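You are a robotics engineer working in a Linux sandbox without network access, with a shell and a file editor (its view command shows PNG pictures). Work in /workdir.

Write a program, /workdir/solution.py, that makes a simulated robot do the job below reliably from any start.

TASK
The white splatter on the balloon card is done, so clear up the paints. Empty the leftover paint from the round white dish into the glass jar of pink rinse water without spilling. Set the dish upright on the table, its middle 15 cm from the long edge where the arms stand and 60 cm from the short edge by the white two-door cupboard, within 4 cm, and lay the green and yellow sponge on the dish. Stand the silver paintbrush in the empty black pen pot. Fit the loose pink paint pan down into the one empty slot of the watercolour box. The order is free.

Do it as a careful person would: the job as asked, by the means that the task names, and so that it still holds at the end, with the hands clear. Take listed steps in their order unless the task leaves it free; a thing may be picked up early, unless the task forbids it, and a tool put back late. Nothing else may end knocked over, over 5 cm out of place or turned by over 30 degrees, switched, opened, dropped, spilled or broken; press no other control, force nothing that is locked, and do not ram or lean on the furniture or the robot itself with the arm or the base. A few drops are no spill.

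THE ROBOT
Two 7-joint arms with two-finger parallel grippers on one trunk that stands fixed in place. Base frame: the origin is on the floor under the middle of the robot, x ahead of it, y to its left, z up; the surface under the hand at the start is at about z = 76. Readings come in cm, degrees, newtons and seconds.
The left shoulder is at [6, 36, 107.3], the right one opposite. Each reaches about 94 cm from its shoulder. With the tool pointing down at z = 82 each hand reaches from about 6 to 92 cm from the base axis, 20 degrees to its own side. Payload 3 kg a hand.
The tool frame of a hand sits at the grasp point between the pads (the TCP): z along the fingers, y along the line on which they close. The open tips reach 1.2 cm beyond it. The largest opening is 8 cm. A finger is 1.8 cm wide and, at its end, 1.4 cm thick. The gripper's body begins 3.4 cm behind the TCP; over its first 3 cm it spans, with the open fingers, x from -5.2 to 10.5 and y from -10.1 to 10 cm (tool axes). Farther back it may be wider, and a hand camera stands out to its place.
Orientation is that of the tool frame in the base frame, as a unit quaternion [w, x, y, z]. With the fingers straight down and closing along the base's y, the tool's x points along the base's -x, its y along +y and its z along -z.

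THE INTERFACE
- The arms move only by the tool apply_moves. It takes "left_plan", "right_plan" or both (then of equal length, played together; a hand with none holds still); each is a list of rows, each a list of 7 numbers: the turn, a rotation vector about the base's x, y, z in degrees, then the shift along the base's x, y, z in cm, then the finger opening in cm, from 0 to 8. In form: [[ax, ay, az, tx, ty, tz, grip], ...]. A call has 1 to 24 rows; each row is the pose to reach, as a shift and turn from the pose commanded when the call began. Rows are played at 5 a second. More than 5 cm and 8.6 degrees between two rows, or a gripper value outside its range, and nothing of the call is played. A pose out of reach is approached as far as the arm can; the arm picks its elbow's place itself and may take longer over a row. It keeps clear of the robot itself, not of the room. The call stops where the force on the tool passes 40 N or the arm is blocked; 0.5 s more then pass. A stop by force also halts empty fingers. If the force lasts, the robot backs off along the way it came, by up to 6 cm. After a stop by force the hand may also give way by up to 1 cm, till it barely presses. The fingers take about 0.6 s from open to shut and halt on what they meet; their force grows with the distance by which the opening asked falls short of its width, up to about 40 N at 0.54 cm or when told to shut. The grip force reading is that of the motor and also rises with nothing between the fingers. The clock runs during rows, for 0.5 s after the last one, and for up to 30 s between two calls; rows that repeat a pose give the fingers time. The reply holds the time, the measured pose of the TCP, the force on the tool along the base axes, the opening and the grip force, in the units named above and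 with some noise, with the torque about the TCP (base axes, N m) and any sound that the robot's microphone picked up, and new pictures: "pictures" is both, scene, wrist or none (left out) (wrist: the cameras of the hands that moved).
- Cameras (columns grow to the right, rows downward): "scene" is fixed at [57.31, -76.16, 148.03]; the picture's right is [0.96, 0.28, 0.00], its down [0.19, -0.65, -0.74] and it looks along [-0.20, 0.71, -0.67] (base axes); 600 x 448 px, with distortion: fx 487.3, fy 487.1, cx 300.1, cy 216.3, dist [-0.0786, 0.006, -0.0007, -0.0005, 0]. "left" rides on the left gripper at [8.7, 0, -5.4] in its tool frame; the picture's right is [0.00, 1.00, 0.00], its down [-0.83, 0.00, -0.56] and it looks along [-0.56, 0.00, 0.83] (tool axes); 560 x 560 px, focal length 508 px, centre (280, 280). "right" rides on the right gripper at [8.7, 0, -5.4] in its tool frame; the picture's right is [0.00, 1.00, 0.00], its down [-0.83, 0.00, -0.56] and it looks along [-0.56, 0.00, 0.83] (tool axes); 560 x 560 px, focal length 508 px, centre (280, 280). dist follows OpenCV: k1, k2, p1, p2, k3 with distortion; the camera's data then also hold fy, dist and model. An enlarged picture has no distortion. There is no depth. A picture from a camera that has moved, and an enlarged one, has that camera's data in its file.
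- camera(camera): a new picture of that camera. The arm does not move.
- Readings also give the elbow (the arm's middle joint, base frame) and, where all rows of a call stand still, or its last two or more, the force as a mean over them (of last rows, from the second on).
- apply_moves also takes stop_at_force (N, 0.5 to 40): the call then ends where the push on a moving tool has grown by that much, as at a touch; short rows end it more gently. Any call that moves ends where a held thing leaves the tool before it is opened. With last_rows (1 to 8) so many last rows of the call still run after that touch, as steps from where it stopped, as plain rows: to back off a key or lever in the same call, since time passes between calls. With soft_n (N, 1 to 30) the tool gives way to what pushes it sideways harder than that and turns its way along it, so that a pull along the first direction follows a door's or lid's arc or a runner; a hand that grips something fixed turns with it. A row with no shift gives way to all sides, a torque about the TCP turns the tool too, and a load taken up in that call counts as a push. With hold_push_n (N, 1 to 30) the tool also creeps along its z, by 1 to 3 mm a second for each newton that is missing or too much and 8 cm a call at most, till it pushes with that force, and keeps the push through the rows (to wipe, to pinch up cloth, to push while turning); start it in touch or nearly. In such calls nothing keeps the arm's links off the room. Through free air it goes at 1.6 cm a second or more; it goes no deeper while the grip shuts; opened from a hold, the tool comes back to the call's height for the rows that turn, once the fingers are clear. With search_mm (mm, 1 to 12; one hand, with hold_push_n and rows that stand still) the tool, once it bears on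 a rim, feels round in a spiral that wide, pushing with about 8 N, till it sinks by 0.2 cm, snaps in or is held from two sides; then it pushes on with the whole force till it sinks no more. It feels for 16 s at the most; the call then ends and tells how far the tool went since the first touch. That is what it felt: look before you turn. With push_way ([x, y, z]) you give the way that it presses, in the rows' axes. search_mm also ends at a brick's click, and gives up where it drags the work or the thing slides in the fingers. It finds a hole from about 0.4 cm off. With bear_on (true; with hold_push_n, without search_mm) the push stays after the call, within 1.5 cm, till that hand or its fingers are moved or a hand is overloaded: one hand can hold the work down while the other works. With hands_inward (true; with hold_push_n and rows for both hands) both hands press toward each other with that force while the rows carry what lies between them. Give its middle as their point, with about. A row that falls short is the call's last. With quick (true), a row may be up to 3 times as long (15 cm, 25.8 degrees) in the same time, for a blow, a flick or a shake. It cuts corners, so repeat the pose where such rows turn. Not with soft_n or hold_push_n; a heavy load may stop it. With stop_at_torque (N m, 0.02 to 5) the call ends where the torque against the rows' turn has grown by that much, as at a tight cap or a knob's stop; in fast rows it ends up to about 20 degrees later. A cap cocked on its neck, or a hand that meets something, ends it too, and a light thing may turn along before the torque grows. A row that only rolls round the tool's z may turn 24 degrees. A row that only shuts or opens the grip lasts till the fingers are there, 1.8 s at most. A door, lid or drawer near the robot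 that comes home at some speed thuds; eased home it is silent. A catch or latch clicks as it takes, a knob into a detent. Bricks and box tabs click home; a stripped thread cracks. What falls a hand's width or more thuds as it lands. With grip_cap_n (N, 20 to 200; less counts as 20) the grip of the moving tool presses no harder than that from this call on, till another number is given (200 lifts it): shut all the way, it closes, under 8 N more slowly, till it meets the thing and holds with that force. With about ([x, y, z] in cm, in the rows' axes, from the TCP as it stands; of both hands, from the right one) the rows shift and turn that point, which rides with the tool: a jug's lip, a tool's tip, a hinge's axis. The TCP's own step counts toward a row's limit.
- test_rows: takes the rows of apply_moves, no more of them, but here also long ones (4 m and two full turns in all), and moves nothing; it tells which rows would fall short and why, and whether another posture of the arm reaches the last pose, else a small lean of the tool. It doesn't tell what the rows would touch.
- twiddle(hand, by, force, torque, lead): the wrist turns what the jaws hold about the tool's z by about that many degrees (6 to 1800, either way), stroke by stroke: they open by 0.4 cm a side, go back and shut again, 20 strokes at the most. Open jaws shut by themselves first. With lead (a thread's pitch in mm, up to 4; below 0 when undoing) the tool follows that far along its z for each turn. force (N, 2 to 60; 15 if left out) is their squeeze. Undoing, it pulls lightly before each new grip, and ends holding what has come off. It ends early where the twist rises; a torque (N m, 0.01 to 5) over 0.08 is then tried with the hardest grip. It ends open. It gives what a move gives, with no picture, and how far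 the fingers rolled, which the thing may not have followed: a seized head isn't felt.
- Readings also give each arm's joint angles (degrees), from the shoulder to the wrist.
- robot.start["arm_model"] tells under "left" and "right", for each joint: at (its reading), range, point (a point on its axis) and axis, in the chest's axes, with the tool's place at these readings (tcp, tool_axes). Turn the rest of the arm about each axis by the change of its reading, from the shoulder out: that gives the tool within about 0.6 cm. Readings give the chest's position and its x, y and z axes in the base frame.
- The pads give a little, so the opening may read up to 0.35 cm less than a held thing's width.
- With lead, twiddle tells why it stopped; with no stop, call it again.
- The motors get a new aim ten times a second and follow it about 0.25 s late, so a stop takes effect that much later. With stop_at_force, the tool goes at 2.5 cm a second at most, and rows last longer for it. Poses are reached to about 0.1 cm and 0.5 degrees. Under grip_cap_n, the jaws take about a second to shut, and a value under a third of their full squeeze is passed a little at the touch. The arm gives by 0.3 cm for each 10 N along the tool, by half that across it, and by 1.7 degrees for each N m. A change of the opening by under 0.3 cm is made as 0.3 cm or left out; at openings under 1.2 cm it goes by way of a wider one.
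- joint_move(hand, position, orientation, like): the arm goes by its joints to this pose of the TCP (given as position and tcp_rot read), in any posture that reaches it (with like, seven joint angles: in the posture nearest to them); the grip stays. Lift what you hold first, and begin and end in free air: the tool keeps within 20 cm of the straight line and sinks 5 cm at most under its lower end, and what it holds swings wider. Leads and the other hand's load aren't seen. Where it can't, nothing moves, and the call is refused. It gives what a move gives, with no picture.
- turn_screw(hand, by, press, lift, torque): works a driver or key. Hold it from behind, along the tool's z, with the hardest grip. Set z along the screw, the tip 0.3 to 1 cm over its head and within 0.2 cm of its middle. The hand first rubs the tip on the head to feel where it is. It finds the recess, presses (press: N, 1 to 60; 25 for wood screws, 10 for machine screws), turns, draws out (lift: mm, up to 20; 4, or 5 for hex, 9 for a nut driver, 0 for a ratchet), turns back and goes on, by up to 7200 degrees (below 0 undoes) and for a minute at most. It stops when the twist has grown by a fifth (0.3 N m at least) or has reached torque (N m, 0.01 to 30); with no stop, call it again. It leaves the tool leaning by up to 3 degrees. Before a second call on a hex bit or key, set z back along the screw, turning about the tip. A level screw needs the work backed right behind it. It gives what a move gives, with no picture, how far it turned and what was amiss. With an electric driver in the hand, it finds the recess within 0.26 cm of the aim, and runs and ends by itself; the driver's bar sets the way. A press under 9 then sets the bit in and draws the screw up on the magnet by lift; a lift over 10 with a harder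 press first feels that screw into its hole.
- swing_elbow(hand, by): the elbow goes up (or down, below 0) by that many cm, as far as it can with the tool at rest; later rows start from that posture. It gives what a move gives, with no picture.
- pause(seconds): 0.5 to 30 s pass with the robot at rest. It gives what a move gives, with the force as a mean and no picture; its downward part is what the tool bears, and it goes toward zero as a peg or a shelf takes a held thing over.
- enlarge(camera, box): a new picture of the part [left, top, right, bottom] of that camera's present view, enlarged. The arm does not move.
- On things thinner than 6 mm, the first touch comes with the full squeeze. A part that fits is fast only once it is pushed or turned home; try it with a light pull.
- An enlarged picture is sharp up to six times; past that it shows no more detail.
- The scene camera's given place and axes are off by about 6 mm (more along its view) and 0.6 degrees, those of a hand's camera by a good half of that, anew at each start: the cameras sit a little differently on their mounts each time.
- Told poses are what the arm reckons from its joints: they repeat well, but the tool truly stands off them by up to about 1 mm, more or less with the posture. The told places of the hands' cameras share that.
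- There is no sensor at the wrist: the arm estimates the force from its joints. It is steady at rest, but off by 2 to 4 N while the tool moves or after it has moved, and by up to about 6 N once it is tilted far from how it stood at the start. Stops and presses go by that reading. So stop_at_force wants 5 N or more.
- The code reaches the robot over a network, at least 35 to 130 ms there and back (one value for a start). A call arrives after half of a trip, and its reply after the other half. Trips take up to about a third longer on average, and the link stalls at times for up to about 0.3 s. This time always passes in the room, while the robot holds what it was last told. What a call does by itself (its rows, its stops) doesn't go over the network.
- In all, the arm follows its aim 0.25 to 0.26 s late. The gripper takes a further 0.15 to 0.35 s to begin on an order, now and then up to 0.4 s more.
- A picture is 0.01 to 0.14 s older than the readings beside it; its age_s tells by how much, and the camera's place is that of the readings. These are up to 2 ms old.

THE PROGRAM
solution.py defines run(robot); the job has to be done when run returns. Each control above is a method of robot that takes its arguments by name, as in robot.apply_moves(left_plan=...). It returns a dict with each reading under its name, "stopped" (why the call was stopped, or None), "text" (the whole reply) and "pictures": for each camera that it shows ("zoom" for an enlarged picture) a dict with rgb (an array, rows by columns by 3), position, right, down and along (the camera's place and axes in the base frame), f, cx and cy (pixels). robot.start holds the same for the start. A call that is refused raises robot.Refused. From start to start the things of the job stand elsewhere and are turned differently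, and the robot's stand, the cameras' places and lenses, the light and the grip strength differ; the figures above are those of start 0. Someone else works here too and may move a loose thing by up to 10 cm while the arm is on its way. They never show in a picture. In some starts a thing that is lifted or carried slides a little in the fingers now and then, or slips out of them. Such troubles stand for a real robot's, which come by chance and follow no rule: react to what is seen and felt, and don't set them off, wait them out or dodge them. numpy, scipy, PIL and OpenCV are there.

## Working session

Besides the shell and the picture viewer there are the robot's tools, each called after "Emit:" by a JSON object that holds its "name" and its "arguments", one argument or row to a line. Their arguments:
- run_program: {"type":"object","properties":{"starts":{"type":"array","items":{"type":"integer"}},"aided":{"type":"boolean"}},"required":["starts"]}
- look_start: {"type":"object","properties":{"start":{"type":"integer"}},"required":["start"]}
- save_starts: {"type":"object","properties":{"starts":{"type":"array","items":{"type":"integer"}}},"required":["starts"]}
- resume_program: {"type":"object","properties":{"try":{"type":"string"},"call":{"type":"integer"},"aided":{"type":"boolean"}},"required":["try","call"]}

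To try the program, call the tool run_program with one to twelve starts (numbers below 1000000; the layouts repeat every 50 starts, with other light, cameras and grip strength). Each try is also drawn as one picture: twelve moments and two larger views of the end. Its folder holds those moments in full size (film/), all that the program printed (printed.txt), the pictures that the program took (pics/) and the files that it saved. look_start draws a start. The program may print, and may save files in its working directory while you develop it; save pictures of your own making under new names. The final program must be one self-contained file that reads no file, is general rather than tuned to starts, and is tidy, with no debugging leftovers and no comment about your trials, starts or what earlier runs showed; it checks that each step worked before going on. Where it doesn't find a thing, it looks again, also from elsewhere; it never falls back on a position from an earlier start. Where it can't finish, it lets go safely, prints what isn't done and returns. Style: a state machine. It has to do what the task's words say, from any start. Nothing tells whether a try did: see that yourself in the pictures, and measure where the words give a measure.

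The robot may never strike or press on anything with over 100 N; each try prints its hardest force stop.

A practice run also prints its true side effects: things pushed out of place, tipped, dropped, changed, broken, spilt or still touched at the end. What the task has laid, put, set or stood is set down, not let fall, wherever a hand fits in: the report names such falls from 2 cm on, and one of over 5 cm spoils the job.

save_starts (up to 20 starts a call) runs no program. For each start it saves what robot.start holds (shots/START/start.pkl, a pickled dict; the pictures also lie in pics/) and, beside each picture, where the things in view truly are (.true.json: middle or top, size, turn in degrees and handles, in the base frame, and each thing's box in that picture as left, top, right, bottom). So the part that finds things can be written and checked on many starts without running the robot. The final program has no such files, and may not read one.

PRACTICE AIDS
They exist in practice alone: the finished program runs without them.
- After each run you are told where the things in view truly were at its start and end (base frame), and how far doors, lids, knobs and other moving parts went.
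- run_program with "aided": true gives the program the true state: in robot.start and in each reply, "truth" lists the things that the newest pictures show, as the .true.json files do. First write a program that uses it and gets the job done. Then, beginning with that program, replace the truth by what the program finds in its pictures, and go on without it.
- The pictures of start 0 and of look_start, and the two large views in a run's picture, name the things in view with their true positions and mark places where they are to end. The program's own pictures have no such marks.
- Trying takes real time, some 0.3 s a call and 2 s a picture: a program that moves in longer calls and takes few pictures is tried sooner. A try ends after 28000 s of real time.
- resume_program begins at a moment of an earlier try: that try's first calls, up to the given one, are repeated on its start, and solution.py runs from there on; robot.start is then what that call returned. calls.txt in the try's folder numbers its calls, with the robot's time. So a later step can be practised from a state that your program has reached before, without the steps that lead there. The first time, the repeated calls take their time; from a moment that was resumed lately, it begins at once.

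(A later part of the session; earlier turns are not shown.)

```bash
cd /workdir; cat src/p3_motion.py
```

```text
# ======================================================================== motion

Route = namedtuple("Route", "cost poses note")
Plan = namedtuple("Plan", "cost arm joints route")
# An upright obstacle: a rectangle of half sides `half` round `pose`, grown by `radius`.
Prism = namedtuple("Prism", "pose half radius bottom top")

CAMERA_PITCH = 34.2
CAMERA = shift(8.7, 0, -5.4) @ turn(Y, -CAMERA_PITCH) @ turn(Z, 90)     # in the tool frame
# The hand and wrist as spheres (x, y, z, radius) in the tool frame.
HAND_SPHERES = np.array(
    [(x, y, -4.4, 1.0) for x in (-1, 1) for y in np.linspace(-9.3, 9.3, 7)]
    + [(0, y, -8, 2.4) for y in (-8, -4, 4, 8)]
    + [(-5.2, -1.4, -3.4, 0), (-5.2, 1.4, -3.4, 0), (-4.2, 0, -6.3, 1.4)]
    + [(9.2, 0, -5.4, 2.2), (6, 0, -7.3, 1.2), (0, -7, -12, 3.2), (0, 7, -12, 3.2)]
    + [(0, 0, -12.5, 4.8), (0, 0, -18, 5.2), (0, 0, -24, 5.2)])
PARKED = {"left": (-60, -15, 0, 135, 0, 60, 0), "right": (-60, -15, 0, 135, 0, 60, 0)}


def leaning(lean, roll=0.0):
    """The tool pointing down, with its camera on the -x side; the fingers lean towards +x."""
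    return turn(X, roll) @ turn(Y, 180 - lean)


def backed(pose, by):
    return pose @ shift(z=-by)


def swing(start, end, yaw_turn):
    """Three poses that lead from start to end while turning by yaw_turn about the vertical."""
    unturned = turn(Z, -yaw_turn) @ end
    unturned[:3, 3] = place_of(end)
    poses = []
    for share in (1 / 3, 2 / 3, 1):
        pose = between(start, unturned, share)
        pose[:3, :3] = turn(Z, yaw_turn * share)[:3, :3] @ pose[:3, :3]
        poses.append(pose)
    return poses


def distance_to_prisms(points, prisms):
    nearest = np.full(points.shape[:-1], np.inf)
    for prism in prisms:
        local = np.abs((points[..., :2] - prism.pose[:2, 3]) @ prism.pose[:2, :2]) - prism.half
        level = np.hypot(np.maximum(local[..., 0], 0), np.maximum(local[..., 1], 0)) - prism.radius
        upright = np.maximum(points[..., 2] - prism.top, prism.bottom - points[..., 2])
        outside = np.hypot(np.maximum(level, 0), np.maximum(upright, 0))
        nearest = np.minimum(nearest, outside + np.minimum(np.maximum(level, upright), 0))
    return nearest


def distance_to_link(points, start, end):
    along = (end - start)[:, None]
    offset = points - start[:, None]
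    share = np.clip((offset * along).sum(-1) / (along * along).sum(-1), 0, 1)
    return np.linalg.norm(offset - share[..., None] * along, axis=-1)


def hand_clearance(tools, prisms, opening):
    """Least room that the hand leaves, for each of a stack of tool poses."""
    fingers = [(x, side * (opening / 2 + 0.7), 0.6, -0.2) for x in (-0.4, 0.4) for side in (-1, 1)]
    spheres = np.vstack([HAND_SPHERES, fingers])
    points = spheres[:, :3] @ tools[:, :3, :3].transpose(0, 2, 1) + tools[:, None, :3, 3]
    room = distance_to_prisms(points, prisms) - spheres[:, 3]
    over_table = points[:, :len(HAND_SPHERES), 2] - TABLE_Z - HAND_SPHERES[:, 3] + 0.7
    return np.minimum(room.min(1), over_table.min(1))


class Kinematics:
    """One arm's joints (radians), worked on for many postures at once."""

    def __init__(self, model, chest):
        self.zero = np.radians(model["at"])
        self.low, self.high = np.radians(model["range"]).T
        self.points = np.array(model["point"]) + chest
        self.axes = np.array(model["axis"]) / np.linalg.norm(model["axis"], axis=1)[:, None]
        self.cross = np.array([np.cross(np.eye(3), axis) for axis in self.axes])
        self.tool = shift(*(np.array(model["tcp"]) + chest))
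        self.tool[:3, :3] = Rotation.from_matrix(np.array(model["tool_axes"]).T).as_matrix()

    def forward(self, joints):
        """Tool poses, and a point and the direction of each joint's axis."""
        rotation, offset = np.tile(np.eye(3), (len(joints), 1, 1)), np.zeros((len(joints), 3))
        points, axes = [], []
        for point, axis, cross, angle in zip(self.points, self.axes, self.cross, (joints - self.zero).T):
            points.append(rotation @ point + offset)
            axes.append(rotation @ axis)
            angle = angle[:, None, None]
            rotation = rotation @ (np.eye(3) + np.sin(angle) * cross + (1 - np.cos(angle)) * (cross @ cross))
            offset = points[-1] - rotation @ point
        moved = np.tile(np.eye(4), (len(joints), 1, 1))
        moved[:, :3, :3], moved[:, :3, 3] = rotation, offset
        return moved @ self.tool, np.stack(points, 1), np.stack(axes, 1)

    def solve(self, joints, goals, rounds):
        """Least-motion steps towards the goals; gives the postures and which of them got there."""
        lever = 30.0
        for _ in range(rounds):
            tools, points, axes = self.forward(joints)
            twist = Rotation.from_matrix(goals[:, :3, :3] @ tools[:, :3, :3].transpose(0, 2, 1)).as_rotvec()
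            error = np.hstack([(goals[:, :3, 3] - tools[:, :3, 3]) / lever, twist])
            size = np.linalg.norm(error, axis=1)
            error *= np.minimum(1, 0.5 / (size + 1e-9))[:, None]
            rates = np.concatenate([np.cross(axes, tools[:, None, :3, 3] - points) / lever, axes], 2)
            weights = np.linalg.solve(rates.transpose(0, 2, 1) @ rates + 1e-3 * np.eye(6), error[..., None])
            joints = np.clip(joints + (rates @ weights)[..., 0], self.low + 0.04, self.high - 0.04)
        return joints, size * lever < 0.3

    def margin(self, joints):
        """Degrees to the nearest joint limit, or to the stretched elbow."""
        to_limit = np.degrees(np.minimum(joints - self.low, self.high - joints)).min(1)
        return np.minimum(to_limit, np.degrees(joints[:, 3]) - 32)

    def links(self, joints):
        """The column, upper arm and forearm as (start, end, radius)."""
        points = self.forward(joints)[1]
        shoulder, elbow, wrist = points[:, 0], points[:, 3], points[:, 5]
        return [(shoulder - 30 * Z, shoulder, 7.5), (shoulder, elbow, 7.0), (elbow, wrist, 5.0)]

    def clearance(self, joints, prisms, opening, other_links):
        """Least room between this arm and the room, itself and the other arm."""
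        tools, points, axes = self.forward(joints)
        elbow, wrist = points[:, 3], points[:, 5]
        forearm = np.stack([wrist + 8 * axes[:, 5]] + [wrist + k * (elbow - wrist) for k in (0, .25, .5, .75, 1)], 1)
        hand = HAND_SPHERES[:, :3] @ tools[:, :3, :3].transpose(0, 2, 1) + tools[:, None, :3, 3]
        column, upper_arm, own_forearm = self.links(joints)
        rooms = [hand_clearance(tools, prisms, opening),
                 np.minimum(distance_to_prisms(forearm, prisms), forearm[..., 2] - TABLE_Z).min(1) - 7]
        for start, end, radius in [column, upper_arm, *other_links]:
            rooms.append((distance_to_link(hand, start, end) - HAND_SPHERES[:, 3]).min(1) - radius)
        for start, end, radius in [column, *other_links]:
            rooms.append(distance_to_link(forearm, start, end).min(1) - radius - 6.5)
        start, end, radius = own_forearm
        rooms.append((distance_to_link(hand[:, :-3], start, end) - HAND_SPHERES[:-3, 3]).min(1) - radius + 2)
        return np.min(rooms, 0)

    def seeds(self, goals, random):
        """Varied elbow-up postures that face the goals."""
        count = len(goals)
        reach = goals[:, :2, 3] - self.points[0, :2]
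        heading = np.arctan2(reach[:, 1], reach[:, 0]) * self.axes[0, 2]
        sideways = random.uniform(-0.9, 0.9, count)
        return np.stack([heading + sideways, random.uniform(-0.4, 0.8, count), -sideways,
                         random.uniform(1.3, 2.6, count), random.normal(0, 1.0, count),
                         random.uniform(0.3, 1.8, count), random.uniform(-3.3, 1.7, count)], 1)


class Link:
    """The robot, with its latest readings."""

    def __init__(self, robot):
        self.robot, self.reply = robot, robot.start

    def call(self, control, **arguments):
        try:
            reply = getattr(self.robot, control)(**arguments)
        except self.robot.Refused as refusal:
            raise Refusal(f"{control} was refused: {refusal}") from None
        if "left_position" in reply:
            self.reply = reply
        return reply


class Arm:
    def __init__(self, link, name):
        self.link, self.name = link, name
        self.kinematics = Kinematics(link.reply["arm_model"][name], np.array(link.reply["chest position"]))
        self.opening = 8.0
        self.parked = np.radians(PARKED[name])

    def reading(self, what):
        return np.array(self.link.reply[f"{self.name}_{what}"], float)

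    @property
    def pose(self):
        pose = shift(*self.reading("position"))
        pose[:3, :3] = Rotation.from_quat(np.roll(self.reading("tcp_rot"), -1)).as_matrix()
        return pose

    @property
    def joints(self):
        return np.radians(self.reading("joint angles"))

    @property
    def gap(self):
        return float(self.reading("finger_gap"))

    def rows(self, poses):
        here = self.pose
        return [[*map(float, Rotation.from_matrix(pose[:3, :3] @ here[:3, :3].T).as_rotvec(degrees=True)),
                 *map(float, place_of(pose) - place_of(here)), self.opening] for pose in poses]

    def play(self, poses, **options):
        return self.link.call("apply_moves", **{f"{self.name}_plan": self.rows(poses)}, pictures="none", **options)

    def follow(self, poses, step=3.5, swivel=7.5, ease=False, **options):
        """Go through the poses in rows of at most step and swivel; gives why it was stopped, or None."""
        path = [self.pose, *poses]
        lengths = [max(far / step, angle / swivel, 1e-3) for far, angle in map(difference, path, path[1:])]
        marks = np.concatenate([[0], np.cumsum(lengths)])
        calls = int(np.ceil(marks[-1] / (15 if ease else 23)))
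        count = int(np.ceil(marks[-1] / calls * (1.5 if ease else 1)))
        shares = np.arange(1, count + 1) / count
        if ease:
            shares = shares * shares * (3 - 2 * shares)
        for call in range(calls):
            stations = np.interp((call + shares) / calls * marks[-1], marks, np.arange(len(path)))
            legs = np.minimum(stations.astype(int), len(poses) - 1)
            rows = [between(path[leg], path[leg + 1], station - leg) for leg, station in zip(legs, stations)]
            stopped = self.play(rows + rows[-1:], **options)["stopped"]
            if stopped:
                return stopped
            far, angle = difference(self.pose, rows[-1])
            if far > 1.0 or angle > 4:
                return "the pose is out of reach"
        return None

    def move(self, poses, **options):
        stopped = self.follow(poses, **options)
        if stopped:
            raise Setback(f"the {self.name} arm was stopped: {stopped}")

    def can_follow(self, poses):
        reply = self.link.call("test_rows", **{f"{self.name}_plan": self.rows(poses)})
        return not any("fall short" in key for key in reply)

    def set_fingers(self, opening, **options):
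        self.opening = float(opening)
        for _ in range(2):
            if not self.play([self.pose] * 4, **options)["stopped"]:
                break

    def go_to_joints(self, goal):
        """Follow a straight line in joint space, in legs short enough to keep to it; False if refused."""
        start = self.joints
        legs = int(np.abs((goal - start) * (1, 1, 1, 1, .7, .7, .4)).max() / np.radians(45)) + 1
        for joints in np.linspace(start, goal, legs + 1)[1:]:
            tool = self.kinematics.forward(joints[None])[0][0]
            orientation = np.roll(Rotation.from_matrix(tool[:3, :3]).as_quat(), 1)
            try:
                stopped = self.link.call("joint_move", hand=self.name, position=place_of(tool).tolist(),
                                         orientation=orientation.tolist(), like=np.degrees(joints).tolist())["stopped"]
            except Refusal:
                return False
            if stopped:
                raise Setback(f"the {self.name} arm was stopped: {stopped}")
        return True


class Planner:
    """Picks, among candidate tool routes, those that an arm can follow with the most room."""

    def __init__(self, arms):
        self.arms = arms
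        self.random = np.random.default_rng(0)

    def other(self, arm):
        return next(other for other in self.arms if other is not arm)

    def other_links(self, arm, joints):
        kinematics = self.other(arm).kinematics
        tool = kinematics.forward(joints[None])[0]
        hand = tool[:, :3, 3] - 7 * tool[:, :3, 2]
        links = [(start, end, radius + 3) for start, end, radius in kinematics.links(joints[None])]
        return links + [(hand, hand - 15 * tool[:, :3, 2], 11.0)]

    def choose(self, routes, prisms, opening, arm=None, from_here=False):
        """Plans, best first. With from_here the routes begin at the arm's present posture."""
        poses = np.array([route.poses for route in routes])
        room = hand_clearance(poses.reshape(-1, 4, 4), prisms, opening).reshape(len(poses), -1)
        room = room[:, int(from_here):].min(1)
        costs = np.array([route.cost for route in routes])
        order = np.argsort(costs + self.crowding(room) + self.random.uniform(0, 3, len(room)))
        order = order[room[order] > 0.3]
        plans = []
        for first in range(0, min(len(order), 1200), 200):
            batch = order[first:first + 200]
            for candidate in [arm] if arm else self.arms:
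                tried = batch if from_here else np.repeat(batch, max(3, 300 // len(batch)))
                for index, joints, cost in zip(*self.rehearse(candidate, poses[tried], prisms, opening, from_here)):
                    plans.append(Plan(cost + costs[tried[index]], candidate, joints, routes[tried[index]]))
            if plans and min(plan.cost for plan in plans) < 4 + first / 100:
                break
        best = {}
        for plan in sorted(plans, key=lambda plan: plan.cost):
            best.setdefault((plan.arm.name, id(plan.route)), plan)
        return list(best.values())

    @staticmethod
    def crowding(room):
        return 6 * np.maximum(0, 1 - room / 2.5) ** 2 + 1.5 * np.maximum(0, 1 - room / 6)

    def rehearse(self, arm, poses, prisms, opening, from_here):
        """Track each route as the arm would; gives the indices, first postures and costs of those that work."""
        kinematics = arm.kinematics
        other_links = self.other_links(arm, self.other(arm).parked)
        if from_here:
            first, alive = np.tile(arm.joints, (len(poses), 1)), np.arange(len(poses))
            room, margin = np.full(len(poses), np.inf), np.full(len(poses), np.inf)
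        else:
            second = poses[:, min(1, poses.shape[1] - 1)]
            first = kinematics.solve(kinematics.seeds(second, self.random), second, 30)[0]
            first, reached = kinematics.solve(first, poses[:, 0], 7)
            room, margin = kinematics.clearance(first, prisms, opening, other_links), kinematics.margin(first)
            alive = np.flatnonzero(reached & (margin > 4) & (room > 1))
        joints, motion = first.copy(), np.zeros(len(poses))
        for leg in range(poses.shape[1] - 1):
            if not len(alive):
                break
            start, end = poses[:, leg], poses[:, leg + 1]
            twist = Rotation.from_matrix(end[:, :3, :3] @ start[:, :3, :3].transpose(0, 2, 1)).as_rotvec()
            way = end[:, :3, 3] - start[:, :3, 3]
            steps = int(max(np.linalg.norm(way[alive], axis=1).max() / 6,
                            np.linalg.norm(twist[alive], axis=1).max() / 0.25)) + 1
            for share in np.arange(1, steps + 1) / steps:
                goals = start[alive]
                goals[:, :3, :3] = Rotation.from_rotvec(twist[alive] * share).as_matrix() @ goals[:, :3, :3]
                goals[:, :3, 3] += way[alive] * share
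                moved, reached = kinematics.solve(joints[alive], goals, 4)
                motion[alive] += np.abs(moved - joints[alive]).max(1)
                joints[alive] = moved
                margin[alive] = np.minimum(margin[alive], kinematics.margin(moved))
                room[alive] = np.minimum(room[alive], kinematics.clearance(moved, prisms, opening, other_links))
                alive = alive[reached & (margin[alive] > 2.5) & (room[alive] > 0.3)]
                if not len(alive):
                    break
        costs = (self.crowding(room) + 5 * np.maximum(0, 1 - margin / 22) ** 2 + 0.15 * motion
                 + 0.25 * np.abs(first - arm.joints).max(1) + 0.3 * np.abs(first[:, 2]))
        return alive, first[alive], costs[alive]

    def ways(self, arm, goal, prisms):
        """Chains of postures that take an empty hand to the goal high over the table, short ones first."""
        kinematics, start = arm.kinematics, arm.joints
        other_links = self.other_links(arm, self.other(arm).joints)

        def room(postures):
            over_things = hand_clearance(raised(kinematics.forward(postures)[0], -11), [], 8.0)
            return np.minimum(kinematics.clearance(postures, prisms, 8.0, other_links), over_things)

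        shares = np.linspace(0, 1, 14)[:, None]
        at_start, at_goal = np.minimum(room(np.array([start, goal])) - 0.5, 3.0)
        needed = np.interp(np.linspace(0, 1, 3 * len(shares)), (0, .15, .3, .7, .85, 1),
                           (at_start, at_start, 2, 2, at_goal, at_goal))
        for spread in (0, 0.15, 0.25, 0.35, 0.5, 0.5, 0.7, 0.7):
            chains = np.tile(np.linspace(start, goal, 4), (40 if spread else 1, 1, 1))
            chains[:, 1:3] += spread * (self.random.normal(0, 0.8, (len(chains), 1, 7)) - (0, 0.6, 0, 0, 0, 0, 0)
                                        + self.random.normal(0, 0.5, (len(chains), 2, 7)))
            chains[:, 1:3] = np.clip(chains[:, 1:3], kinematics.low + 0.1, kinematics.high - 0.1)
            postures = chains[:, :3, None] + shares * np.diff(chains, axis=1)[:, :, None]
            free = (room(postures.reshape(-1, 7)).reshape(len(chains), -1) >= needed).all(1)
            lengths = np.linalg.norm(np.diff(chains, axis=1), axis=2).sum(1)
            for index in sorted(np.flatnonzero(free), key=lengths.__getitem__)[:2]:
                yield chains[index, 1:] if spread else [goal]

    def travel(self, arm, goal, prisms):
        """Bring an empty hand to a posture; tells whether it got there."""
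        for retry in range(3):
            if np.abs(goal - arm.joints).max() < 0.02:
                return True
            way = next(islice(self.ways(arm, goal, prisms), retry, None), None)
            if way is None:
                return False
            if all(arm.go_to_joints(posture) for posture in way):
                return True
        return False
```

```bash
cd /workdir; cat src/p4_job.py
```

```text
# ======================================================================== the job

# How a thing is handled: the finger openings before and in the grip, the finger gaps that mean it
# is held, the period of its symmetry, and where the hand's camera can see past it.
Handling = namedtuple("Handling", "opening squeeze gaps period window")
HANDLING = {
    "pan": Handling(8.0, 0.0, (3.0, 5.8), 180.0, (0.0, -0.1)),
    "dish": Handling(2.6, 0.0, (0.12, 0.9), 1e-6, (0.0, -0.27)),
    "sponge": Handling(8.0, 5.0, (4.5, 6.3), 180.0, (0.0, -0.25)),
    "brush": Handling(3.0, 0.0, (0.4, 1.5), 360.0, (0.27, 0.0)),
}
# A way to handle a thing: its pose at the start, the tool's pose on it, and its pose on the target.
Move = namedtuple("Move", "start grip end")

HOVER, CLOSE_UP = 14.0, 4.0
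CARRY_Z = TABLE_Z + 14.0
SURVEY = (("left", 36, 50), ("left", 36, 14), ("left", 64, 24), ("right", 36, -24), ("right", 66, -14))
SEARCH = tuple((None, x, y) for x in (30, 48, 66) for y in (42, 14, -14, -42))
BRUSH_LEAN = 26.0
POUR_TILTS = (0, 14, 30, 48, 65, 82, 100)
ATTEMPTS = 5
CHORES = {"pan": "fit the pink pan into its slot",
          "pour": "empty the dish into the jar",
          "dish": "set the dish at its place",
          "sponge": "lay the sponge on the dish",
          "brush": "stand the brush in the pot"}


def grips_of(name, place):
    """Ways to take a thing that lies at place, as (cost, its pose, the tool's pose on it)."""
    if name == "pan":
        for flip, crosswise, lean in product((0, 180), (0, 90), (25, 30, 19, 34, 8, -5)):
            grip = turn(Z, crosswise) @ frame(-0.012 * lean, 0, 0, 180) @ leaning(-lean)
            cost = abs(lean - 25) / 6 + crosswise / 60
            yield cost, place @ turn(Z, flip), raised(grip, 0.55 - lowest_fingertip(grip, 0))
    elif name == "dish":
        for yaw, side in product(range(0, 360, 20), (-1, 1)):
            grip = shift(0, 4.0 * side, 2.55) @ leaning(3, -DISH_WALL_SLOPE * side)
            yield 0, frame(*place_of(place), yaw), grip
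    elif name == "sponge":
        for flip, lean in product((0, 180), (0, -12, -24, 10)):
            yield abs(lean + 3) / 15, place @ turn(Z, flip), shift(z=2.3) @ leaning(lean)
    else:
        for lean, roll in product((10, 0, 17), (0, -15, 15)):
            tool = place @ frame(13.0, 0, 0.3, 180) @ leaning(lean, roll)
            tool = raised(tool, max(0.0, TABLE_Z + 0.12 - lowest_fingertip(tool, 3.0)))
            if difference(tool, place @ shift(13.0))[0] < 0.95:
                yield abs(lean - 10) / 12 + abs(roll) / 10, place, inverse(place) @ tool


def lowest_fingertip(tool, opening):
    return carry(tool, list(product((-0.9, 0.9), (-opening / 2 - 1, opening / 2 + 1), (1.2,))))[:, 2].min()


def sighting(tool, point, window):
    """The tool, shifted on its level so that its camera has the point in the window."""
    camera = tool @ CAMERA
    ray = camera[:3, :3] @ (*window, 1)
    hit = place_of(camera) + ray * (point[2] - camera[2, 3]) / min(ray[2], -0.3)
    return shift(*(point - hit)[:2]) @ tool


def transfers(name, move, target, sight_z):
    """Routes that lift a held thing, swing it to where its camera sees the target, and bring it over."""
    end = target @ move.end
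    lifted = at_height(move.start, CARRY_Z) @ move.grip
    above = at_height(end, CARRY_Z) @ move.grip
    lookout = sighting(above, place_of(at_height(target, sight_z)), HANDLING[name].window)
    least = wrap(yaw_of(end) - yaw_of(move.start))
    for yaw_turn in (least, least - np.copysign(360, least)):
        if abs(yaw_turn) < 270:
            yield abs(yaw_turn) / 200, [lifted, *swing(lifted, lookout, yaw_turn), above]


def pouring(spout, tilt):
    """The dish tilted over a jar; spout is the middle of the jar's mouth, with x towards the lip."""
    sine, cosine = np.sin(np.radians(tilt)), np.cos(np.radians(tilt))
    lip = shift(-0.3, 0, 1.3 + max(0.0, DISH_HEIGHT * cosine - 1.5 * sine, 0.03 * (tilt - 65)))
    return spout @ lip @ turn(Y, tilt) @ shift(-DISH_RADIUS, 0, -DISH_HEIGHT)


def upright(pose, z=TABLE_Z):
    return frame(pose[0, 3], pose[1, 3], z, yaw_of(pose))


class Job:
    """The state machine. Each state is a method that gives the next state, or None at the end."""

    def __init__(self, robot):
        self.link = Link(robot)
        self.arms = {name: Arm(self.link, name) for name in ("left", "right")}
        self.planner = Planner(list(self.arms.values()))
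        self.eyes = Eyes(self.link)
        self.places = {}
        self.done = set()
        self.attempts = Counter()
        self.chore = "survey"
        self.arm = self.held = self.grip = None

    def run(self):
        state = self.survey
        while state:
            try:
                state = state()
            except Setback as setback:
                print(f"{self.chore}: {setback}")
                state = self.recover

    # ---- states

    def survey(self):
        for side, x, y in SURVEY:
            self.scan(x, y, side)
        return self.choose

    def choose(self):
        firsts = {"pan": self.take_pan, "pour": self.take_dish, "dish": self.take_dish,
                  "sponge": self.take_sponge, "brush": self.take_brush}
        needs = {"dish": "pour", "sponge": "dish"}
        for chore in CHORES:
            ready = chore not in needs or needs[chore] in self.done
            if ready and chore not in self.done and self.attempts[chore] < ATTEMPTS:
                self.chore = chore
                self.attempts[chore] += 1
                return firsts[chore]
        self.chore = "inspect"
        self.attempts["inspect"] += 1
        return self.inspect if self.attempts["inspect"] <= 3 else self.finish

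    def take_pan(self):
        self.need("corner", "box", "pan")
        return self.fit_pan if self.take("pan", self.pan_routes) else self.take_pan

    def fit_pan(self):
        self.bring_to("box", self.pan_routes)
        for _ in range(4):
            if self.insert_pan():
                self.let_go(6.6)
                return self.check_pan
        raise Setback("the pan did not go into the slot")

    def check_pan(self):
        if not self.eyes.pan_is_seated(self.arm, self.places["box"]):
            raise Setback("the pan is not down in its slot")
        self.done.add("pan")
        return self.choose

    def take_dish(self):
        self.need("corner", "jar", "dish", "sponge")
        if not self.free_dish_goals():
            self.relay("sponge", lambda: True)
        if "pour" in self.done:
            return self.set_dish if self.take("dish", self.dish_routes) else self.take_dish
        return self.pour if self.take("dish", self.pour_routes) else self.take_dish

    def pour(self):
        end = self.bring_to("jar", self.pour_routes).end
        self.check_hold()
        spout = self.places["jar"] @ end
        poses = [pouring(spout, tilt) @ self.grip for tilt in POUR_TILTS]
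        self.carry([at_height(pouring(spout, 0), CARRY_Z) @ self.grip, poses[0]])
        try:
            for pose in poses[1:]:
                self.look_at(self.arm, "jar")
                self.carry([pose], swivel=2.5, ease=False)
            self.link.call("pause", seconds=3)
            self.check_hold()
        finally:
            nearest = int(np.argmin([difference(pose, self.arm.pose)[1] for pose in poses]))
            self.arm.follow(poses[nearest::-1], swivel=5)
        self.done.add("pour")
        self.chore = "dish"
        return self.set_dish

    def set_dish(self):
        end = self.bring_to("corner", self.dish_routes).end
        self.check_hold()
        self.set_down(self.places["corner"] @ end)
        if not self.look_at(self.arm, "dish") or not self.dish_is_placed():
            raise Setback("the dish is not at its place")
        self.done.add("dish")
        return self.choose

    def take_sponge(self):
        self.need("dish", "sponge")
        return self.lay_sponge if self.take("sponge", self.sponge_routes) else self.take_sponge

    def lay_sponge(self):
        end = self.bring_to("dish", self.sponge_routes).end
        if not self.dish_is_placed():
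            self.done.discard("dish")
            raise Setback("the dish has been moved")
        self.check_hold()
        self.set_down(self.places["dish"] @ end)
        if not self.eyes.sponge_is_laid(self.arm, self.places["dish"]):
            raise Setback("the sponge is not on the dish")
        self.done.add("sponge")
        return self.choose

    def take_brush(self):
        self.need("corner", "pot", "brush")
        return self.stand_brush if self.take("brush", self.brush_routes) else self.take_brush

    def stand_brush(self):
        end = self.bring_to("pot", self.brush_routes).end
        self.check_hold()
        self.set_down(self.places["pot"] @ end)
        if not self.eyes.brush_is_stood(self.arm, self.places["pot"]):
            raise Setback("the brush is not in the pot")
        self.done.add("brush")
        return self.choose

    def inspect(self):
        return self.finish

    def recover(self):
        self.attempts["recover"] += 1
        if self.attempts["recover"] > 5 * ATTEMPTS:
            return None
        if self.held:
            self.put_back()
        if self.arm:
            self.back_off()
        if self.chore != "survey":
            self.places.pop({"pour": "dish"}.get(self.chore, self.chore), None)
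        return self.choose

    def finish(self):
        for chore, words in CHORES.items():
            if chore not in self.done:
                print("Not done:", words)
        for arm in self.arms.values():
            self.planner.travel(arm, arm.parked, self.obstacles())
        return None

    # ---- what is where

    def obstacles(self, but=None):
        prisms = []
        corner = self.places.get("corner")
        x, y, doubt = (*corner[:2, 3], 0) if corner is not None else (23, 62, 6)
        for x0, x1, y0, y1, z0, z1 in KEEP_OUT:
            middle = frame(x + (x0 + x1) / 2, y + (y0 + y1) / 2, 0)
            prisms.append(Prism(middle, ((x1 - x0) / 2, (y1 - y0) / 2), doubt, TABLE_Z + z0, TABLE_Z + z1))
        return prisms + self.things(but)

    def things(self, but=None):
        shapes = {"jar": (shift(), (0, 0), JAR_RADIUS, JAR_HEIGHT),
                  "pot": (shift(), (0, 0), *((10, 22) if "brush" in self.done else (POT_RADIUS, POT_HEIGHT))),
                  "dish": (shift(), (0, 0), *((5.4, 6) if "sponge" in self.done else (DISH_RADIUS, DISH_HEIGHT - 1))),
                  "sponge": (shift(), np.divide(SPONGE_SIZE[:2], 2), 0, SPONGE_SIZE[2]),
                  "pan": (shift(), np.divide(PAN_SIZE[:2], 2), 0, PAN_SIZE[2] - 0.5),
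                  "brush": (shift(BRUSH_LENGTH / 2), (BRUSH_LENGTH / 2, 0), 0.5, 3),
                  "box": (shift(*BOX_MIDDLE), BOX_HALF, 0, BOX_HEIGHT - 1)}
        return [Prism(upright(self.places[name] @ middle), half, radius, TABLE_Z, TABLE_Z + height)
                for name, (middle, half, radius, height) in shapes.items()
                if name in self.places and name != but and name not in self.done - {"dish"}]

    def room_at(self, points, but):
        """Level distance from the points to the nearest thing."""
        points = np.column_stack([np.asarray(points)[:, :2], np.full(len(points), TABLE_Z + 0.1)])
        return distance_to_prisms(points, self.obstacles(but)).min()

    def dish_is_placed(self):
        return apart(self.places["dish"], self.places["corner"] @ shift(*DISH_GOAL)) < 3.2

    def free_dish_goals(self):
        """The spots nearest to the dish's place, seen from the corner, with room for dish and sponge."""
        for off, room in ((0, 6.2), (1.2, 6.2), (2.4, 6.2), (2.4, 4.8)):
            spots = [shift(*DISH_GOAL) @ turn(Z, angle) @ shift(off) @ turn(Z, -angle) for angle in range(0, 360, 45)]
            rooms = [self.room_at([place_of(self.places["corner"] @ spot)], "dish") for spot in spots]
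            if max(rooms) > room:
                return [spots[int(np.argmax(rooms))]]
        return []

    # ---- looking

    def view(self, x, y, side=None, distance=50.0):
        """Hold a hand's camera over a point of the table."""
        routes = []
        for yaw, tilt in product(range(0, 360, 30), (0, 10, -10, 20, 30)):
            camera = frame(x, y, TABLE_Z, yaw) @ leaning(tilt - CAMERA_PITCH) @ CAMERA
            camera[:3, 3] = (x, y, TABLE_Z) - distance * camera[:3, 2]
            routes.append(Route(abs(tilt) / 6, [camera @ inverse(CAMERA)], None))
        if not self.begin(self.planner.choose(routes, self.obstacles(), 8.0, self.arms.get(side))):
            return False
        if self.arm.opening < 8:
            self.arm.set_fingers(8.0)
        return True

    def scan(self, x, y, side=None):
        if self.view(x, y, side):
            self.places.update(self.eyes.scan(self.arm, self.places, self.done))

    def need(self, *names):
        """Search the table until these things are found."""
        for side, x, y in SURVEY + SEARCH:
            missing = [name for name in names if name not in self.places]
            if not missing:
                return
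            self.scan(x, y, side)
        raise Setback(f"cannot find the {' or the '.join(missing)}")

    def look_at(self, arm, name):
        """Update a thing's place from the hand's camera; tells whether it was seen."""
        before = self.places[name]
        seen = self.eyes.find(name, arm, before, self.held and (self.held, self.held_pose()))
        if seen is None:
            return False
        period = HANDLING[name].period if name in HANDLING else 360
        turned = yaw_of(seen) - yaw_of(before)
        self.places[name] = seen @ turn(Z, wrap(turned, period) - turned)
        return True

    # ---- routes

    def routes_onto(self, name, start, grip, target, ends, sight_z):
        for cost, end in ends:
            move = Move(start, grip, end)
            for turning, poses in transfers(name, move, target, sight_z):
                there = target @ end @ grip
                yield Route(cost + turning, [*poses, there, backed(there, 8)], move)

    def pan_routes(self, start, grip):
        by_its_ends = abs(grip[1, 1]) > 0.9 and grip[0, 2] > 0.25
        ends = [(0, shift(z=-0.45))] if by_its_ends else []
        return self.routes_onto("pan", start, grip, self.places["box"], ends, TABLE_Z + BOX_HEIGHT)

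    def pour_routes(self, start, grip):
        jar = self.places["jar"]
        for yaw_turn in range(-120, 121, 30):
            end = frame(0, 0, JAR_HEIGHT, yaw_of(start) + yaw_turn)
            tilted = [pouring(jar @ end, tilt) @ grip for tilt in POUR_TILTS[::2]]
            turning, poses = next(transfers("dish", Move(start, grip, end), jar, TABLE_Z + JAR_HEIGHT))
            poses[-1] = at_height(pouring(jar @ end, 0), CARRY_Z) @ grip
            yield Route(turning, [*poses, *tilted], Move(start, grip, end))

    def dish_routes(self, start, grip):
        ends = [(0, goal @ turn(Z, yaw)) for goal in self.free_dish_goals() for yaw in range(0, 360, 20)]
        corner = self.places["corner"]
        for cost, end in ends:
            move = Move(start, grip, end)
            for turning, poses in transfers("dish", move._replace(end=shift()), corner @ end, TABLE_Z):
                there = corner @ end @ grip
                yield Route(cost + turning, [*poses, there, backed(there, 8)], move)

    def sponge_routes(self, start, grip):
        dish = self.places["dish"]
        ends = [(0, frame(0, 0, DISH_HEIGHT, yaw)) for yaw in range(0, 360, 20)]
        return self.routes_onto("sponge", start, grip, dish, ends, TABLE_Z + DISH_HEIGHT)

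    def brush_routes(self, start, grip):
        ends = [(abs(roll) / 25, turn(Z, yaw) @ shift(-2.2, 0, POT_FLOOR + 0.2) @ turn(Y, BRUSH_LEAN - 90) @ turn(X, roll))
                for yaw in range(0, 360, 20) for roll in (0, -25, 25)]
        return self.routes_onto("brush", start, grip, self.places["pot"], ends, TABLE_Z + POT_HEIGHT)

    def plans_to_take(self, name, routes_from):
        routes = []
        for cost, start, grip in grips_of(name, self.places[name]):
            reach = [backed(start @ grip, HOVER), start @ grip]
            routes += [Route(cost + route.cost, reach + route.poses, route.note) for route in routes_from(start, grip)]
        return self.planner.choose(routes, self.obstacles(name), HANDLING[name].opening) if routes else []

    def plan_from_here(self, routes):
        here = self.arm.pose
        routes = [route._replace(poses=[here, *route.poses]) for route in routes]
        plans = routes and self.planner.choose(routes, self.obstacles(self.held), self.arm.gap, self.arm, True)
        for plan in plans[:6]:
            if self.arm.can_follow(plan.route.poses[1:]):
                return plan.route
        raise Setback(f"the {self.held} cannot be brought there in this grip")

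    # ---- handling

    def begin(self, plans):
        """Bring an arm to the beginning of the best plan that it can get to, with the other arm parked."""
        for plan in plans[:5]:
            self.arm, other = plan.arm, self.planner.other(plan.arm)
            if (self.planner.travel(other, other.parked, self.obstacles())
                    and self.planner.travel(plan.arm, plan.joints, self.obstacles())):
                return plan
        return None

    def take(self, name, routes_from, may_relay=True):
        """Pick a thing up in a grip that suits its route; False if it had to be laid elsewhere first."""
        handling = HANDLING[name]
        for _ in range(4):
            plan = self.begin(self.plans_to_take(name, routes_from))
            if not plan:
                if not may_relay or self.attempts["relay", name] >= 3:
                    raise Setback(f"no arm can handle the {name} where it lies")
                self.attempts["relay", name] += 1
                self.relay(name, lambda: bool(self.plans_to_take(name, routes_from)))
                return False
            if self.arm.opening != handling.opening:
                self.arm.set_fingers(handling.opening)
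            move = plan.route.note
            self.places[name] = move.start
            if self.close_in(name, move.grip):
                break
        else:
            raise Setback(f"the {name} does not stay where it was seen")
        self.arm.set_fingers(handling.squeeze)
        self.link.call("pause", seconds=0.5)
        self.held, self.grip = name, inverse(self.places[name]) @ self.arm.pose
        self.carry([raised(self.arm.pose, 3)], step=0.8)
        self.check_hold()
        return True

    def close_in(self, name, grip):
        """Bring the open fingers round a thing, looking on the way; False if it is no longer there."""
        for distance, tolerance in ((CLOSE_UP, 2.5), (0.0, 1.2)):
            before = self.places[name]
            seen = self.look_at(self.arm, name)
            far, angle = difference(before, self.places[name])
            if not seen or far > tolerance or angle > 15:
                self.back_off()
                if not seen:
                    self.look_for(name)
                return False
            if distance:
                self.arm.move([backed(self.places[name] @ grip, distance)], step=2.5)
            else:
                self.arm.move([backed(self.places[name] @ grip, 2.5), self.places[name] @ grip], step=0.5, stop_at_force=8)
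        return True

    def look_for(self, name):
        """Find a thing again: first round its last place, then all over the table."""
        last = self.places.pop(name)
        self.scan(last[0, 3], last[1, 3])
        self.need(name)

    def held_pose(self):
        return self.arm.pose @ inverse(self.grip)

    def holds(self):
        low, high = HANDLING[self.held].gaps
        return low < self.arm.gap < high

    def check_hold(self):
        """Make sure that the thing is still in the fingers, and see how it sits there."""
        seen = self.eyes.find_held(self.held, self.arm, self.held_pose()) if self.holds() else None
        if seen is None:
            raise Setback(f"the {self.held} is not in the fingers")
        self.grip = inverse(seen) @ self.arm.pose

    def carry(self, poses, **pace):
        full = self.held == "dish" and "pour" not in self.done
        gentle = {"step": 1.0, "swivel": 4, "ease": True} if full else {"step": 2.5, "ease": True}
        self.arm.move(poses, **{**gentle, **pace})
        if not self.holds():
            raise Setback(f"the {self.held} has slipped out")

    def bring_to(self, target, routes_from):
        """Carry the held thing to where the target is in sight, following the target if it has moved."""
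        for _ in range(4):
            route = self.plan_from_here(list(routes_from(self.held_pose(), self.grip)))
            self.carry(route.poses[1:5])
            before = self.places.get(target)
            if target == "corner":
                return route.note
            if not self.look_at(self.arm, target):
                self.carry([backed(self.arm.pose @ CAMERA, 16) @ inverse(CAMERA)])
                if not self.look_at(self.arm, target):
                    del self.places[target]
                    raise Setback(f"the {target} is no longer where it was")
            elif apart(before, self.places[target]) < 2.5:
                return route.note
        raise Setback(f"the {target} does not stay where it was seen")

    def set_down(self, place):
        """Lower the held thing onto place until it bears, and let go."""
        self.carry([at_height(place, CARRY_Z) @ self.grip])
        self.arm.move([raised(place, 1.5) @ self.grip], step=1.5, stop_at_force=10)
        self.arm.follow([raised(place, -0.6) @ self.grip], step=0.15, stop_at_force=5)
        self.eyes.shoot(self.arm, "release", self.held, place)
        self.places[self.held] = place
        self.let_go(HANDLING[self.held].opening)

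    def let_go(self, opening):
        self.arm.set_fingers(opening)
        self.held = None
        self.arm.move([backed(self.arm.pose, 3)], step=0.6)
        self.arm.move([backed(self.arm.pose, HOVER - 3)])

    def back_off(self):
        """Take an empty hand up, clear of the things."""
        if self.arm.pose[2, 3] < CARRY_Z:
            self.arm.follow([backed(self.arm.pose, 4)], step=1)
            self.arm.follow([at_height(self.arm.pose, CARRY_Z + 2)])

    def put_back(self):
        """Set the held thing down where it was taken; with empty fingers, just open them."""
        name = self.held
        try:
            if self.holds():
                place = self.places[name]
                ends = [(abs(yaw) / 60, turn(Z, yaw)) for yaw in (range(-180, 180, 20) if name == "dish" else (0,))]
                route = self.plan_from_here(list(self.routes_onto(name, self.held_pose(), self.grip, place, ends, TABLE_Z)))
                self.carry(route.poses[1:5])
                self.set_down(place @ route.note.end)
        except Setback as setback:
            print(f"putting the {name} back: {setback}")
        if self.held:
            if self.holds():
                self.arm.follow([at_height(self.arm.pose, TABLE_Z + 1.5)], step=0.5, stop_at_force=6)
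            self.held = None
            self.arm.set_fingers(HANDLING[name].opening)

    def relay(self, name, suits):
        """Lay a thing on a free spot of the table from which suits() says that the job can go on."""
        corner, was = self.places["corner"], self.places[name]
        middle = shift(BRUSH_LENGTH / 2) if name == "brush" else shift()
        spots = [corner @ frame(x, y, 0.55 * (name == "brush"), yaw) @ inverse(middle)
                 for x in range(12, 41, 4) for y in range(-96, -39, 4) for yaw in range(0, 360, 45)]
        spots.sort(key=lambda spot: apart(spot @ middle, shift(46, 0)) + self.planner.random.uniform(0, 6))
        goal = place_of(corner @ shift(*DISH_GOAL))
        tried = 0
        for spot in spots:
            outline = carry(spot, np.outer(np.linspace(0, 2, 7), place_of(middle)))
            if (self.room_at(outline, name) < (3.5 if name == "brush" else 8) or outline[:, 0].min() < corner[0, 3] + 6
                    or np.linalg.norm(outline - goal, axis=1).min() < 12):
                continue
            tried += 1
            if tried > 25:
                break

            def routes_from(start, grip):
                return self.routes_onto(name, start, grip, spot, [(0, shift())], TABLE_Z)

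            self.places[name] = spot
            suitable = suits()
            self.places[name] = was
            if suitable and self.plans_to_take(name, routes_from):
                self.take(name, routes_from, may_relay=False)
                self.carry(self.plan_from_here(list(routes_from(self.held_pose(), self.grip))).poses[1:5])
                self.check_hold()
                self.set_down(spot)
                return
        raise Setback(f"there is no spot to lay the {name} on")

    def insert_pan(self):
        """Dip one corner of the pan into the slot, slide it against the walls, and level it on the way down."""
        tilted = turn(Y, -5) @ turn(X, -3)
        self.carry([self.places["box"] @ shift(0.2, -0.2, 1.6) @ self.grip])
        for _ in range(2):
            seen = self.eyes.pan_and_slot(self.arm, self.held_pose(), self.places["box"])
            if seen is None:
                raise Setback("the pan and the slot are not both in sight")
            pan, self.places["box"] = seen
            self.grip = inverse(pan) @ self.arm.pose
            self.arm.move([self.places["box"] @ shift(0.2, -0.2, 0.7) @ tilted @ self.grip], step=0.4, swivel=2)
        slot = self.places["box"]
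        path = [shift(0.2, -0.2, 0.03) @ tilted, shift(-0.15, 0.15, 0.03) @ tilted,
                shift(-0.1, 0.1, -0.2), shift(-0.05, 0.05, -0.42)]
        stopped = self.arm.follow([slot @ pose @ self.grip for pose in path], step=0.06, swivel=1, stop_at_force=10)
        if stopped:
            self.arm.move([raised(self.arm.pose, 1.5)], step=0.3)
        return not stopped


def run(robot):
    Job(robot).run()
```

```bash
cd /workdir; cat dev/build.sh dev/truth_eyes.py dev/wrap.py dev/lg.py dev/data.py dev/veval.py
```

```text
#!/bin/bash
# build.sh truth | dev | final
cd /workdir
j(){ for f in "$@"; do cat $f; echo; done; }
case $1 in
 truth) j src/p1_head.py src/p3_motion.py src/p4_job.py dev/truth_eyes.py dev/wrap.py > solution.py;;
 dev) j src/p1_head.py src/p2_vision.py src/p3_motion.py src/p4_job.py dev/log_eyes.py dev/wrap.py > solution.py;;
 final) (j src/p1_head.py src/p2_vision.py src/p3_motion.py; cat src/p4_job.py) > solution.py;;
esac
python3 -m py_compile solution.py && wc -l solution.py
import pickle, time
LOG=[]; LAST={}; JOB=[None]
NAMES={'pan':'rose paint pan','dish':'mixing dish','jar':'rinsing jar','pot':'pen pot','sponge':'sponge','brush':'round paintbrush','box':'slot of the rose','corner':'craft table'}
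def truth_pose(name,truth):
    for t in truth:
        if not t['name'].startswith(NAMES[name]): continue
        if name=='corner' and 'top' in t: return frame(t['top'][0]-44,t['top'][1]+85,76)
        if name=='box' and 'top' in t: return frame(t['top'][0],t['top'][1],77.95,wrap(t['yaw']+90-30,180)+30)
        if 'centre' not in t: continue
        c=np.array(t['centre'])
        if name=='pan': return frame(c[0],c[1],76 if c[2]<76.7 else c[2]-.55,t['yaw']+90)
        if name=='dish': return frame(c[0],c[1],76 if c[2]<77.5 else c[2]-1.35)
        if name in('jar','pot'): return frame(c[0],c[1],76)
        if name=='sponge':
            k=np.array(t['corners']); e=k[1]-k[0]; f=k[2]-k[1]
            if np.linalg.norm(f[:2])>np.linalg.norm(e[:2]): e=f
            return frame(c[0],c[1],76 if c[2]<77.8 else c[2]-1.6,np.degrees(np.arctan2(e[1],e[0])))
        if name=='brush': return frame(*c,t['yaw'])@turn(Y,-t['tilt'])@shift(-BRUSH_LENGTH/2)
class TruthEyes:
    def __init__(s,link): s.link=link
    def shoot(s,arm,mode,name=None,near=None,held=None):
        r=s.link.call('camera',camera=arm.name); p=r['pictures'][arm.name]
        LOG.append(dict(mode=mode,name=name,near=near,held=held,pic=p,tool=arm.pose,gap=arm.gap,arm=arm.name,truth=r.get('truth'),clock=r.get('clock')))
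        t=r['truth']
        if mode in('release','seated','stood','laid'): t=t+s.link.call('camera',camera='scene')['truth']
        for n in('pan','dish','jar','pot','sponge','brush','box'):
            q=truth_pose(n,t)
            if q is None: continue
            if JOB[0].held==n: LAST.pop(n,None); continue
            if n in LAST and apart(q,LAST[n][0])>1: print('   CHANGED',n,'by %.1f'%apart(q,LAST[n][0]),'since t',LAST[n][1],'dist then %.0f now %.0f'%(LAST[n][2],difference(arm.pose,LAST[n][0])[0]),'t',s.link.reply['clock'],mode,name)
            LAST[n]=q,s.link.reply['clock'],difference(arm.pose,q)[0]
        LAST.pop(JOB[0].held,None)
        return t
    def scan(s,arm,places,done):
        t=s.shoot(arm,'scan'); out={}
        for n in NAMES:
            p=truth_pose(n,t)
            if p is not None and n not in done: out[n]=p
        return out
    def find(s,name,arm,near,held=None):
        p=truth_pose(name,s.shoot(arm,'find',name,near,held))
        if p is None: print('   not seen',name)
        return p
    def find_held(s,name,arm,expected):
        t=s.shoot(arm,'held',name,expected)
        x=[x for x in t if x['name'].startswith(NAMES[name]) and 'centre' in x]
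        if not x: print('   held not listed',name); return expected
        x=x[0]; mid={'pan':(0,0,.55),'dish':(0,0,1.35),'sponge':(0,0,1.6),'brush':(BRUSH_LENGTH/2,0,0)}[name]
        d=np.array(x['centre'])-carry(expected,mid)
        if np.linalg.norm(d)>.25: print('   held',name,'off',d.round(2),'tilt',x.get('tilt'),'exp',round(tilt_of(expected)),'gap',arm.gap)
        if np.linalg.norm(d)>2.5: return None
        return shift(*d)@expected if np.linalg.norm(d)>.25 else expected
    def pan_and_slot(s,arm,pan,slot):
        t=s.shoot(arm,'panslot','pan',slot,('pan',pan))
        x=[x for x in t if x['name'].startswith(NAMES['pan'])][0]; d=np.array(x['centre'])-carry(pan,(0,0,.55))
        b=truth_pose('box',t)
        return shift(*d)@pan@turn(Z,wrap(x['yaw']+90-yaw_of(pan),180)),(slot if b is None else b)
    def pan_is_seated(s,arm,slot):
        t=s.shoot(arm,'seated','pan',slot); x=[x for x in t if x['name'].startswith(NAMES['pan'])]
        return bool(x) and x[0]['centre'][2]<77.55 and x[0]['tilt']<3 and np.linalg.norm(np.array(x[0]['centre'][:2])-slot[:2,3])<1.5
    def dish_is_empty(s,arm,dish): s.shoot(arm,'empty','dish',dish); return True
    def sponge_is_laid(s,arm,dish):
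        t=s.shoot(arm,'laid','sponge',dish); p=truth_pose('sponge',t); q=truth_pose('dish',t); return p is not None and apart(p,dish if q is None else q)<2
    def brush_is_stood(s,arm,pot):
        t=s.shoot(arm,'stood','brush',pot); x=[x for x in t if x['name'].startswith(NAMES['brush'])]
        return not x or x[0]['tilt']>40
Eyes=TruthEyes

import pickle, time, traceback
CALLS=[0]
_call=Link.call
def call(self,control,**kw):
    CALLS[0]+=1
    try: r=_call(self,control,**kw)
    except Refusal as e:
        CALLS[0]-=1; print('   refused',control,kw.get('hand'),np.round(kw.get('position',0)),np.round(kw.get('like',0)),str(e)[-60:]); raise
    if r.get('stopped') and control!='test_rows' and 'as much as was asked' not in r['stopped']: print('   stop @%d'%CALLS[0],control,str(r['stopped'])[:90])
    for l in r['text'].split('\n'):
        if 'sound' in l.lower() or 'hear' in l.lower(): print('   @%d'%CALLS[0],l[:120])
    return r
Link.call=call
def traced(name):
    f=getattr(Job,name)
    def g(self,*a,**k):
        print('@%d:%s%s'%(CALLS[0],name,'-'+a[0] if a and isinstance(a[0],str) else ''),end=' ')
        return f(self,*a,**k)
    setattr(Job,name,g)
for n in 'take_pan fit_pan take_dish pour set_dish take_sponge lay_sponge take_brush stand_brush inspect recover relay finish'.split(): traced(n)
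def run(robot):
    t=time.time(); c=time.process_time()
    try: JOB[0]=Job(robot); JOB[0].run()
    finally:
        pickle.dump(LOG,open('log.pkl','wb')); print('calls',CALLS[0],'wall %.0f cpu %.0f'%(time.time()-t,time.process_time()-c))
import sys,pickle,numpy as np,cv2
sys.path.insert(0,'dev')
from mont import mont
L=pickle.load(open(sys.argv[1]+'/log.pkl','rb'))
if len(sys.argv)==2:
    print(' '.join(f"{i}:{e['mode']}/{e['name']}" for i,e in enumerate(L)))
else:
    S=int(sys.argv[2]); ims=[]
    idx=range(len(L)) if sys.argv[3]=='all' else map(int,sys.argv[3:])
    for i in idx:
        e=L[i]; im=cv2.resize(e['pic']['rgb'],(S,S),interpolation=cv2.INTER_AREA); cv2.putText(im,f"{i} {e['mode']} {e['name']}",(3,14),0,0.5,(255,255,0),1); ims.append(im)
    mont(ims,max(1,1700//S) if len(ims)*S>1700 else len(ims),'view/a.png')
import sys,pickle,glob,numpy as np,cv2
sys.path.insert(0,'/workdir/dev')
from mont import mont
def source(*files): return ''.join(open('/workdir/'+f).read()+'\n' for f in files)
def logs(pattern='*'):
    for f in sorted(glob.glob(f'/workdir/runs/{pattern}/log.pkl')): yield f.split('/')[-2],pickle.load(open(f,'rb'))
import sys,time; sys.path.insert(0,'/workdir/dev')
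from data import *
exec(source('src/p1_head.py','src/p2_vision.py','src/p3_motion.py').replace('class Eyes','class RealEyes')+source('dev/truth_eyes.py'))
np.set_printoptions(precision=2,suppress=True,linewidth=220)
def gains_of(rgb):
    px=rgb[::4,::4].reshape(-1,3).astype(float); px=px[(px.min(1)>50)&(px.max(1)<235)]; return 1/np.median(px/px.mean(1,keepdims=True),0)
def picture_of(e,G,fingers=True):
    if e['arm'] not in G: G[e['arm']]=gains_of(e['pic']['rgb'])
    p=Picture(e['pic'],G[e['arm']])
    if fingers:
        for s in(-1,1): p.cover(carry(e['tool'],[(x,s*(e['gap']/2+y),z) for x in(-1,1) for y,z in((0,1.2),(1.4,1.2),(0,-3.4),(3,-3.4))]))
    if e['held'] and e['mode']=='find':
        n,pose=e['held']; o=HELD_MODELS[n].outline[:,:3]
        p.cover(carry(pose,np.vstack([o,o*(1,1,0)]) if n!='brush' else np.vstack([o+(0,.5,0),o-(0,.5,0)])))
    return p
def draw(p,model,pose,im=None,col=(0,255,0)):
    im=(p.rgb.clip(0,1)*255*(0.6+0.4*p.free[...,None])).astype(np.uint8) if im is None else im
    if pose is not None:
        for u in p.project(pose[None],model.outline)[0][0]:
            if abs(u).max()<2000: cv2.circle(im,(int(u[0]*8),int(u[1]*8)),10,col,-1,cv2.LINE_AA,3)
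    return im
def true_pose(n,e):
    t=truth_pose(n,e['truth'])
    if t is not None and n=='brush' and 8<tilt_of(t)<12: t=frame(*place_of(t)[:2],76.25,yaw_of(t))@turn(Y,-9)
    return t
def visible(p,n,t):
    return float(p.sample(p.free,p.project(t[None],MODELS[n].outline)[0]).mean())
if __name__=='__main__':
    names=sys.argv[2].split(','); bad=[]
    for n in names: MODELS[n]=MODELS[n]._replace(enough=(MODELS[n].enough,-9)[1]) if (globals().setdefault('EN',{}).__setitem__(n,MODELS[n].enough) is None) else None
    R={n:[] for n in names}; T={n:0 for n in names}
    for r,L in logs(sys.argv[1]):
        G={}; known={}
        for e in L[:5]:
            for n in names:
                if true_pose(n,e) is not None: known[n]=true_pose(n,e)
        for i,e in enumerate(L):
            if e['mode'] not in('scan','find'): continue
            p=picture_of(e,G)
            for n in names:
                if e['mode']=='find' and e['name']!=n: continue
                if e['mode']=='find' and n=='jar' and tilt_of(e['held'][1])>6: continue
                t=true_pose(n,e)
                if t is None and (i<5 or n in('corner','jar','pot','box')): t=known.get(n)
                t0=time.process_time(); m=search(p,n,e['near'] if 0 else None); T[n]+=time.process_time()-t0
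                vis=0 if t is None else visible(p,n,t)
                err=99 if t is None or m is None else apart(*( (m.pose@shift(13),t@shift(13)) if n=='brush' else (m.pose,t)))
                ang=0 if err>90 or n in('dish','jar','pot') else abs(wrap(yaw_of(m.pose)-yaw_of(t),180 if n in('pan','sponge') else 360))
                sc=-1 if m is None else m.score; good=err<1.2 and ang<6
                R[n].append((e['mode']=='find',vis,good,sc,err,ang))
                if (vis>.85 and (not good or sc<EN[n])) or (not good and sc>EN[n]):
                    im=draw(p,MODELS[n],m and m.pose); im=draw(p,MODELS[n],t,im,(255,0,0)); cv2.putText(im,f'{r} {i} {n} s{sc:.2f} e{err:.1f} a{ang:.0f} v{vis:.2f}',(3,20),0,.65,(255,255,0),2); bad.append(cv2.resize(im,(400,400),interpolation=cv2.INTER_AREA))
    for n in names:
        a=np.array(R[n],float); print(n,'enough',EN[n],'cpu/pic %.2f'%(T[n]/len(a)))
        for mode in(0,1):
            b=a[a[:,0]==mode]; g=b[(b[:,2]>0)&(b[:,1]>.7)]; f=b[b[:,2]==0]
            if len(g): print('  ',('scan','find')[mode],'good',len(g),'of',(b[:,1]>.7).sum(),'score',np.percentile(g[:,3],[0,5,50,100]),'err',np.percentile(g[:,4],[50,95,100]),'ang',np.percentile(g[:,5],[50,100]),'false',np.sort(f[:,3])[-5:])
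    print('bad',len(bad))
    if bad: mont(bad[:16],4,'/workdir/view/'+(sys.argv[3] if len(sys.argv)>3 else 'a')+'.png')
```

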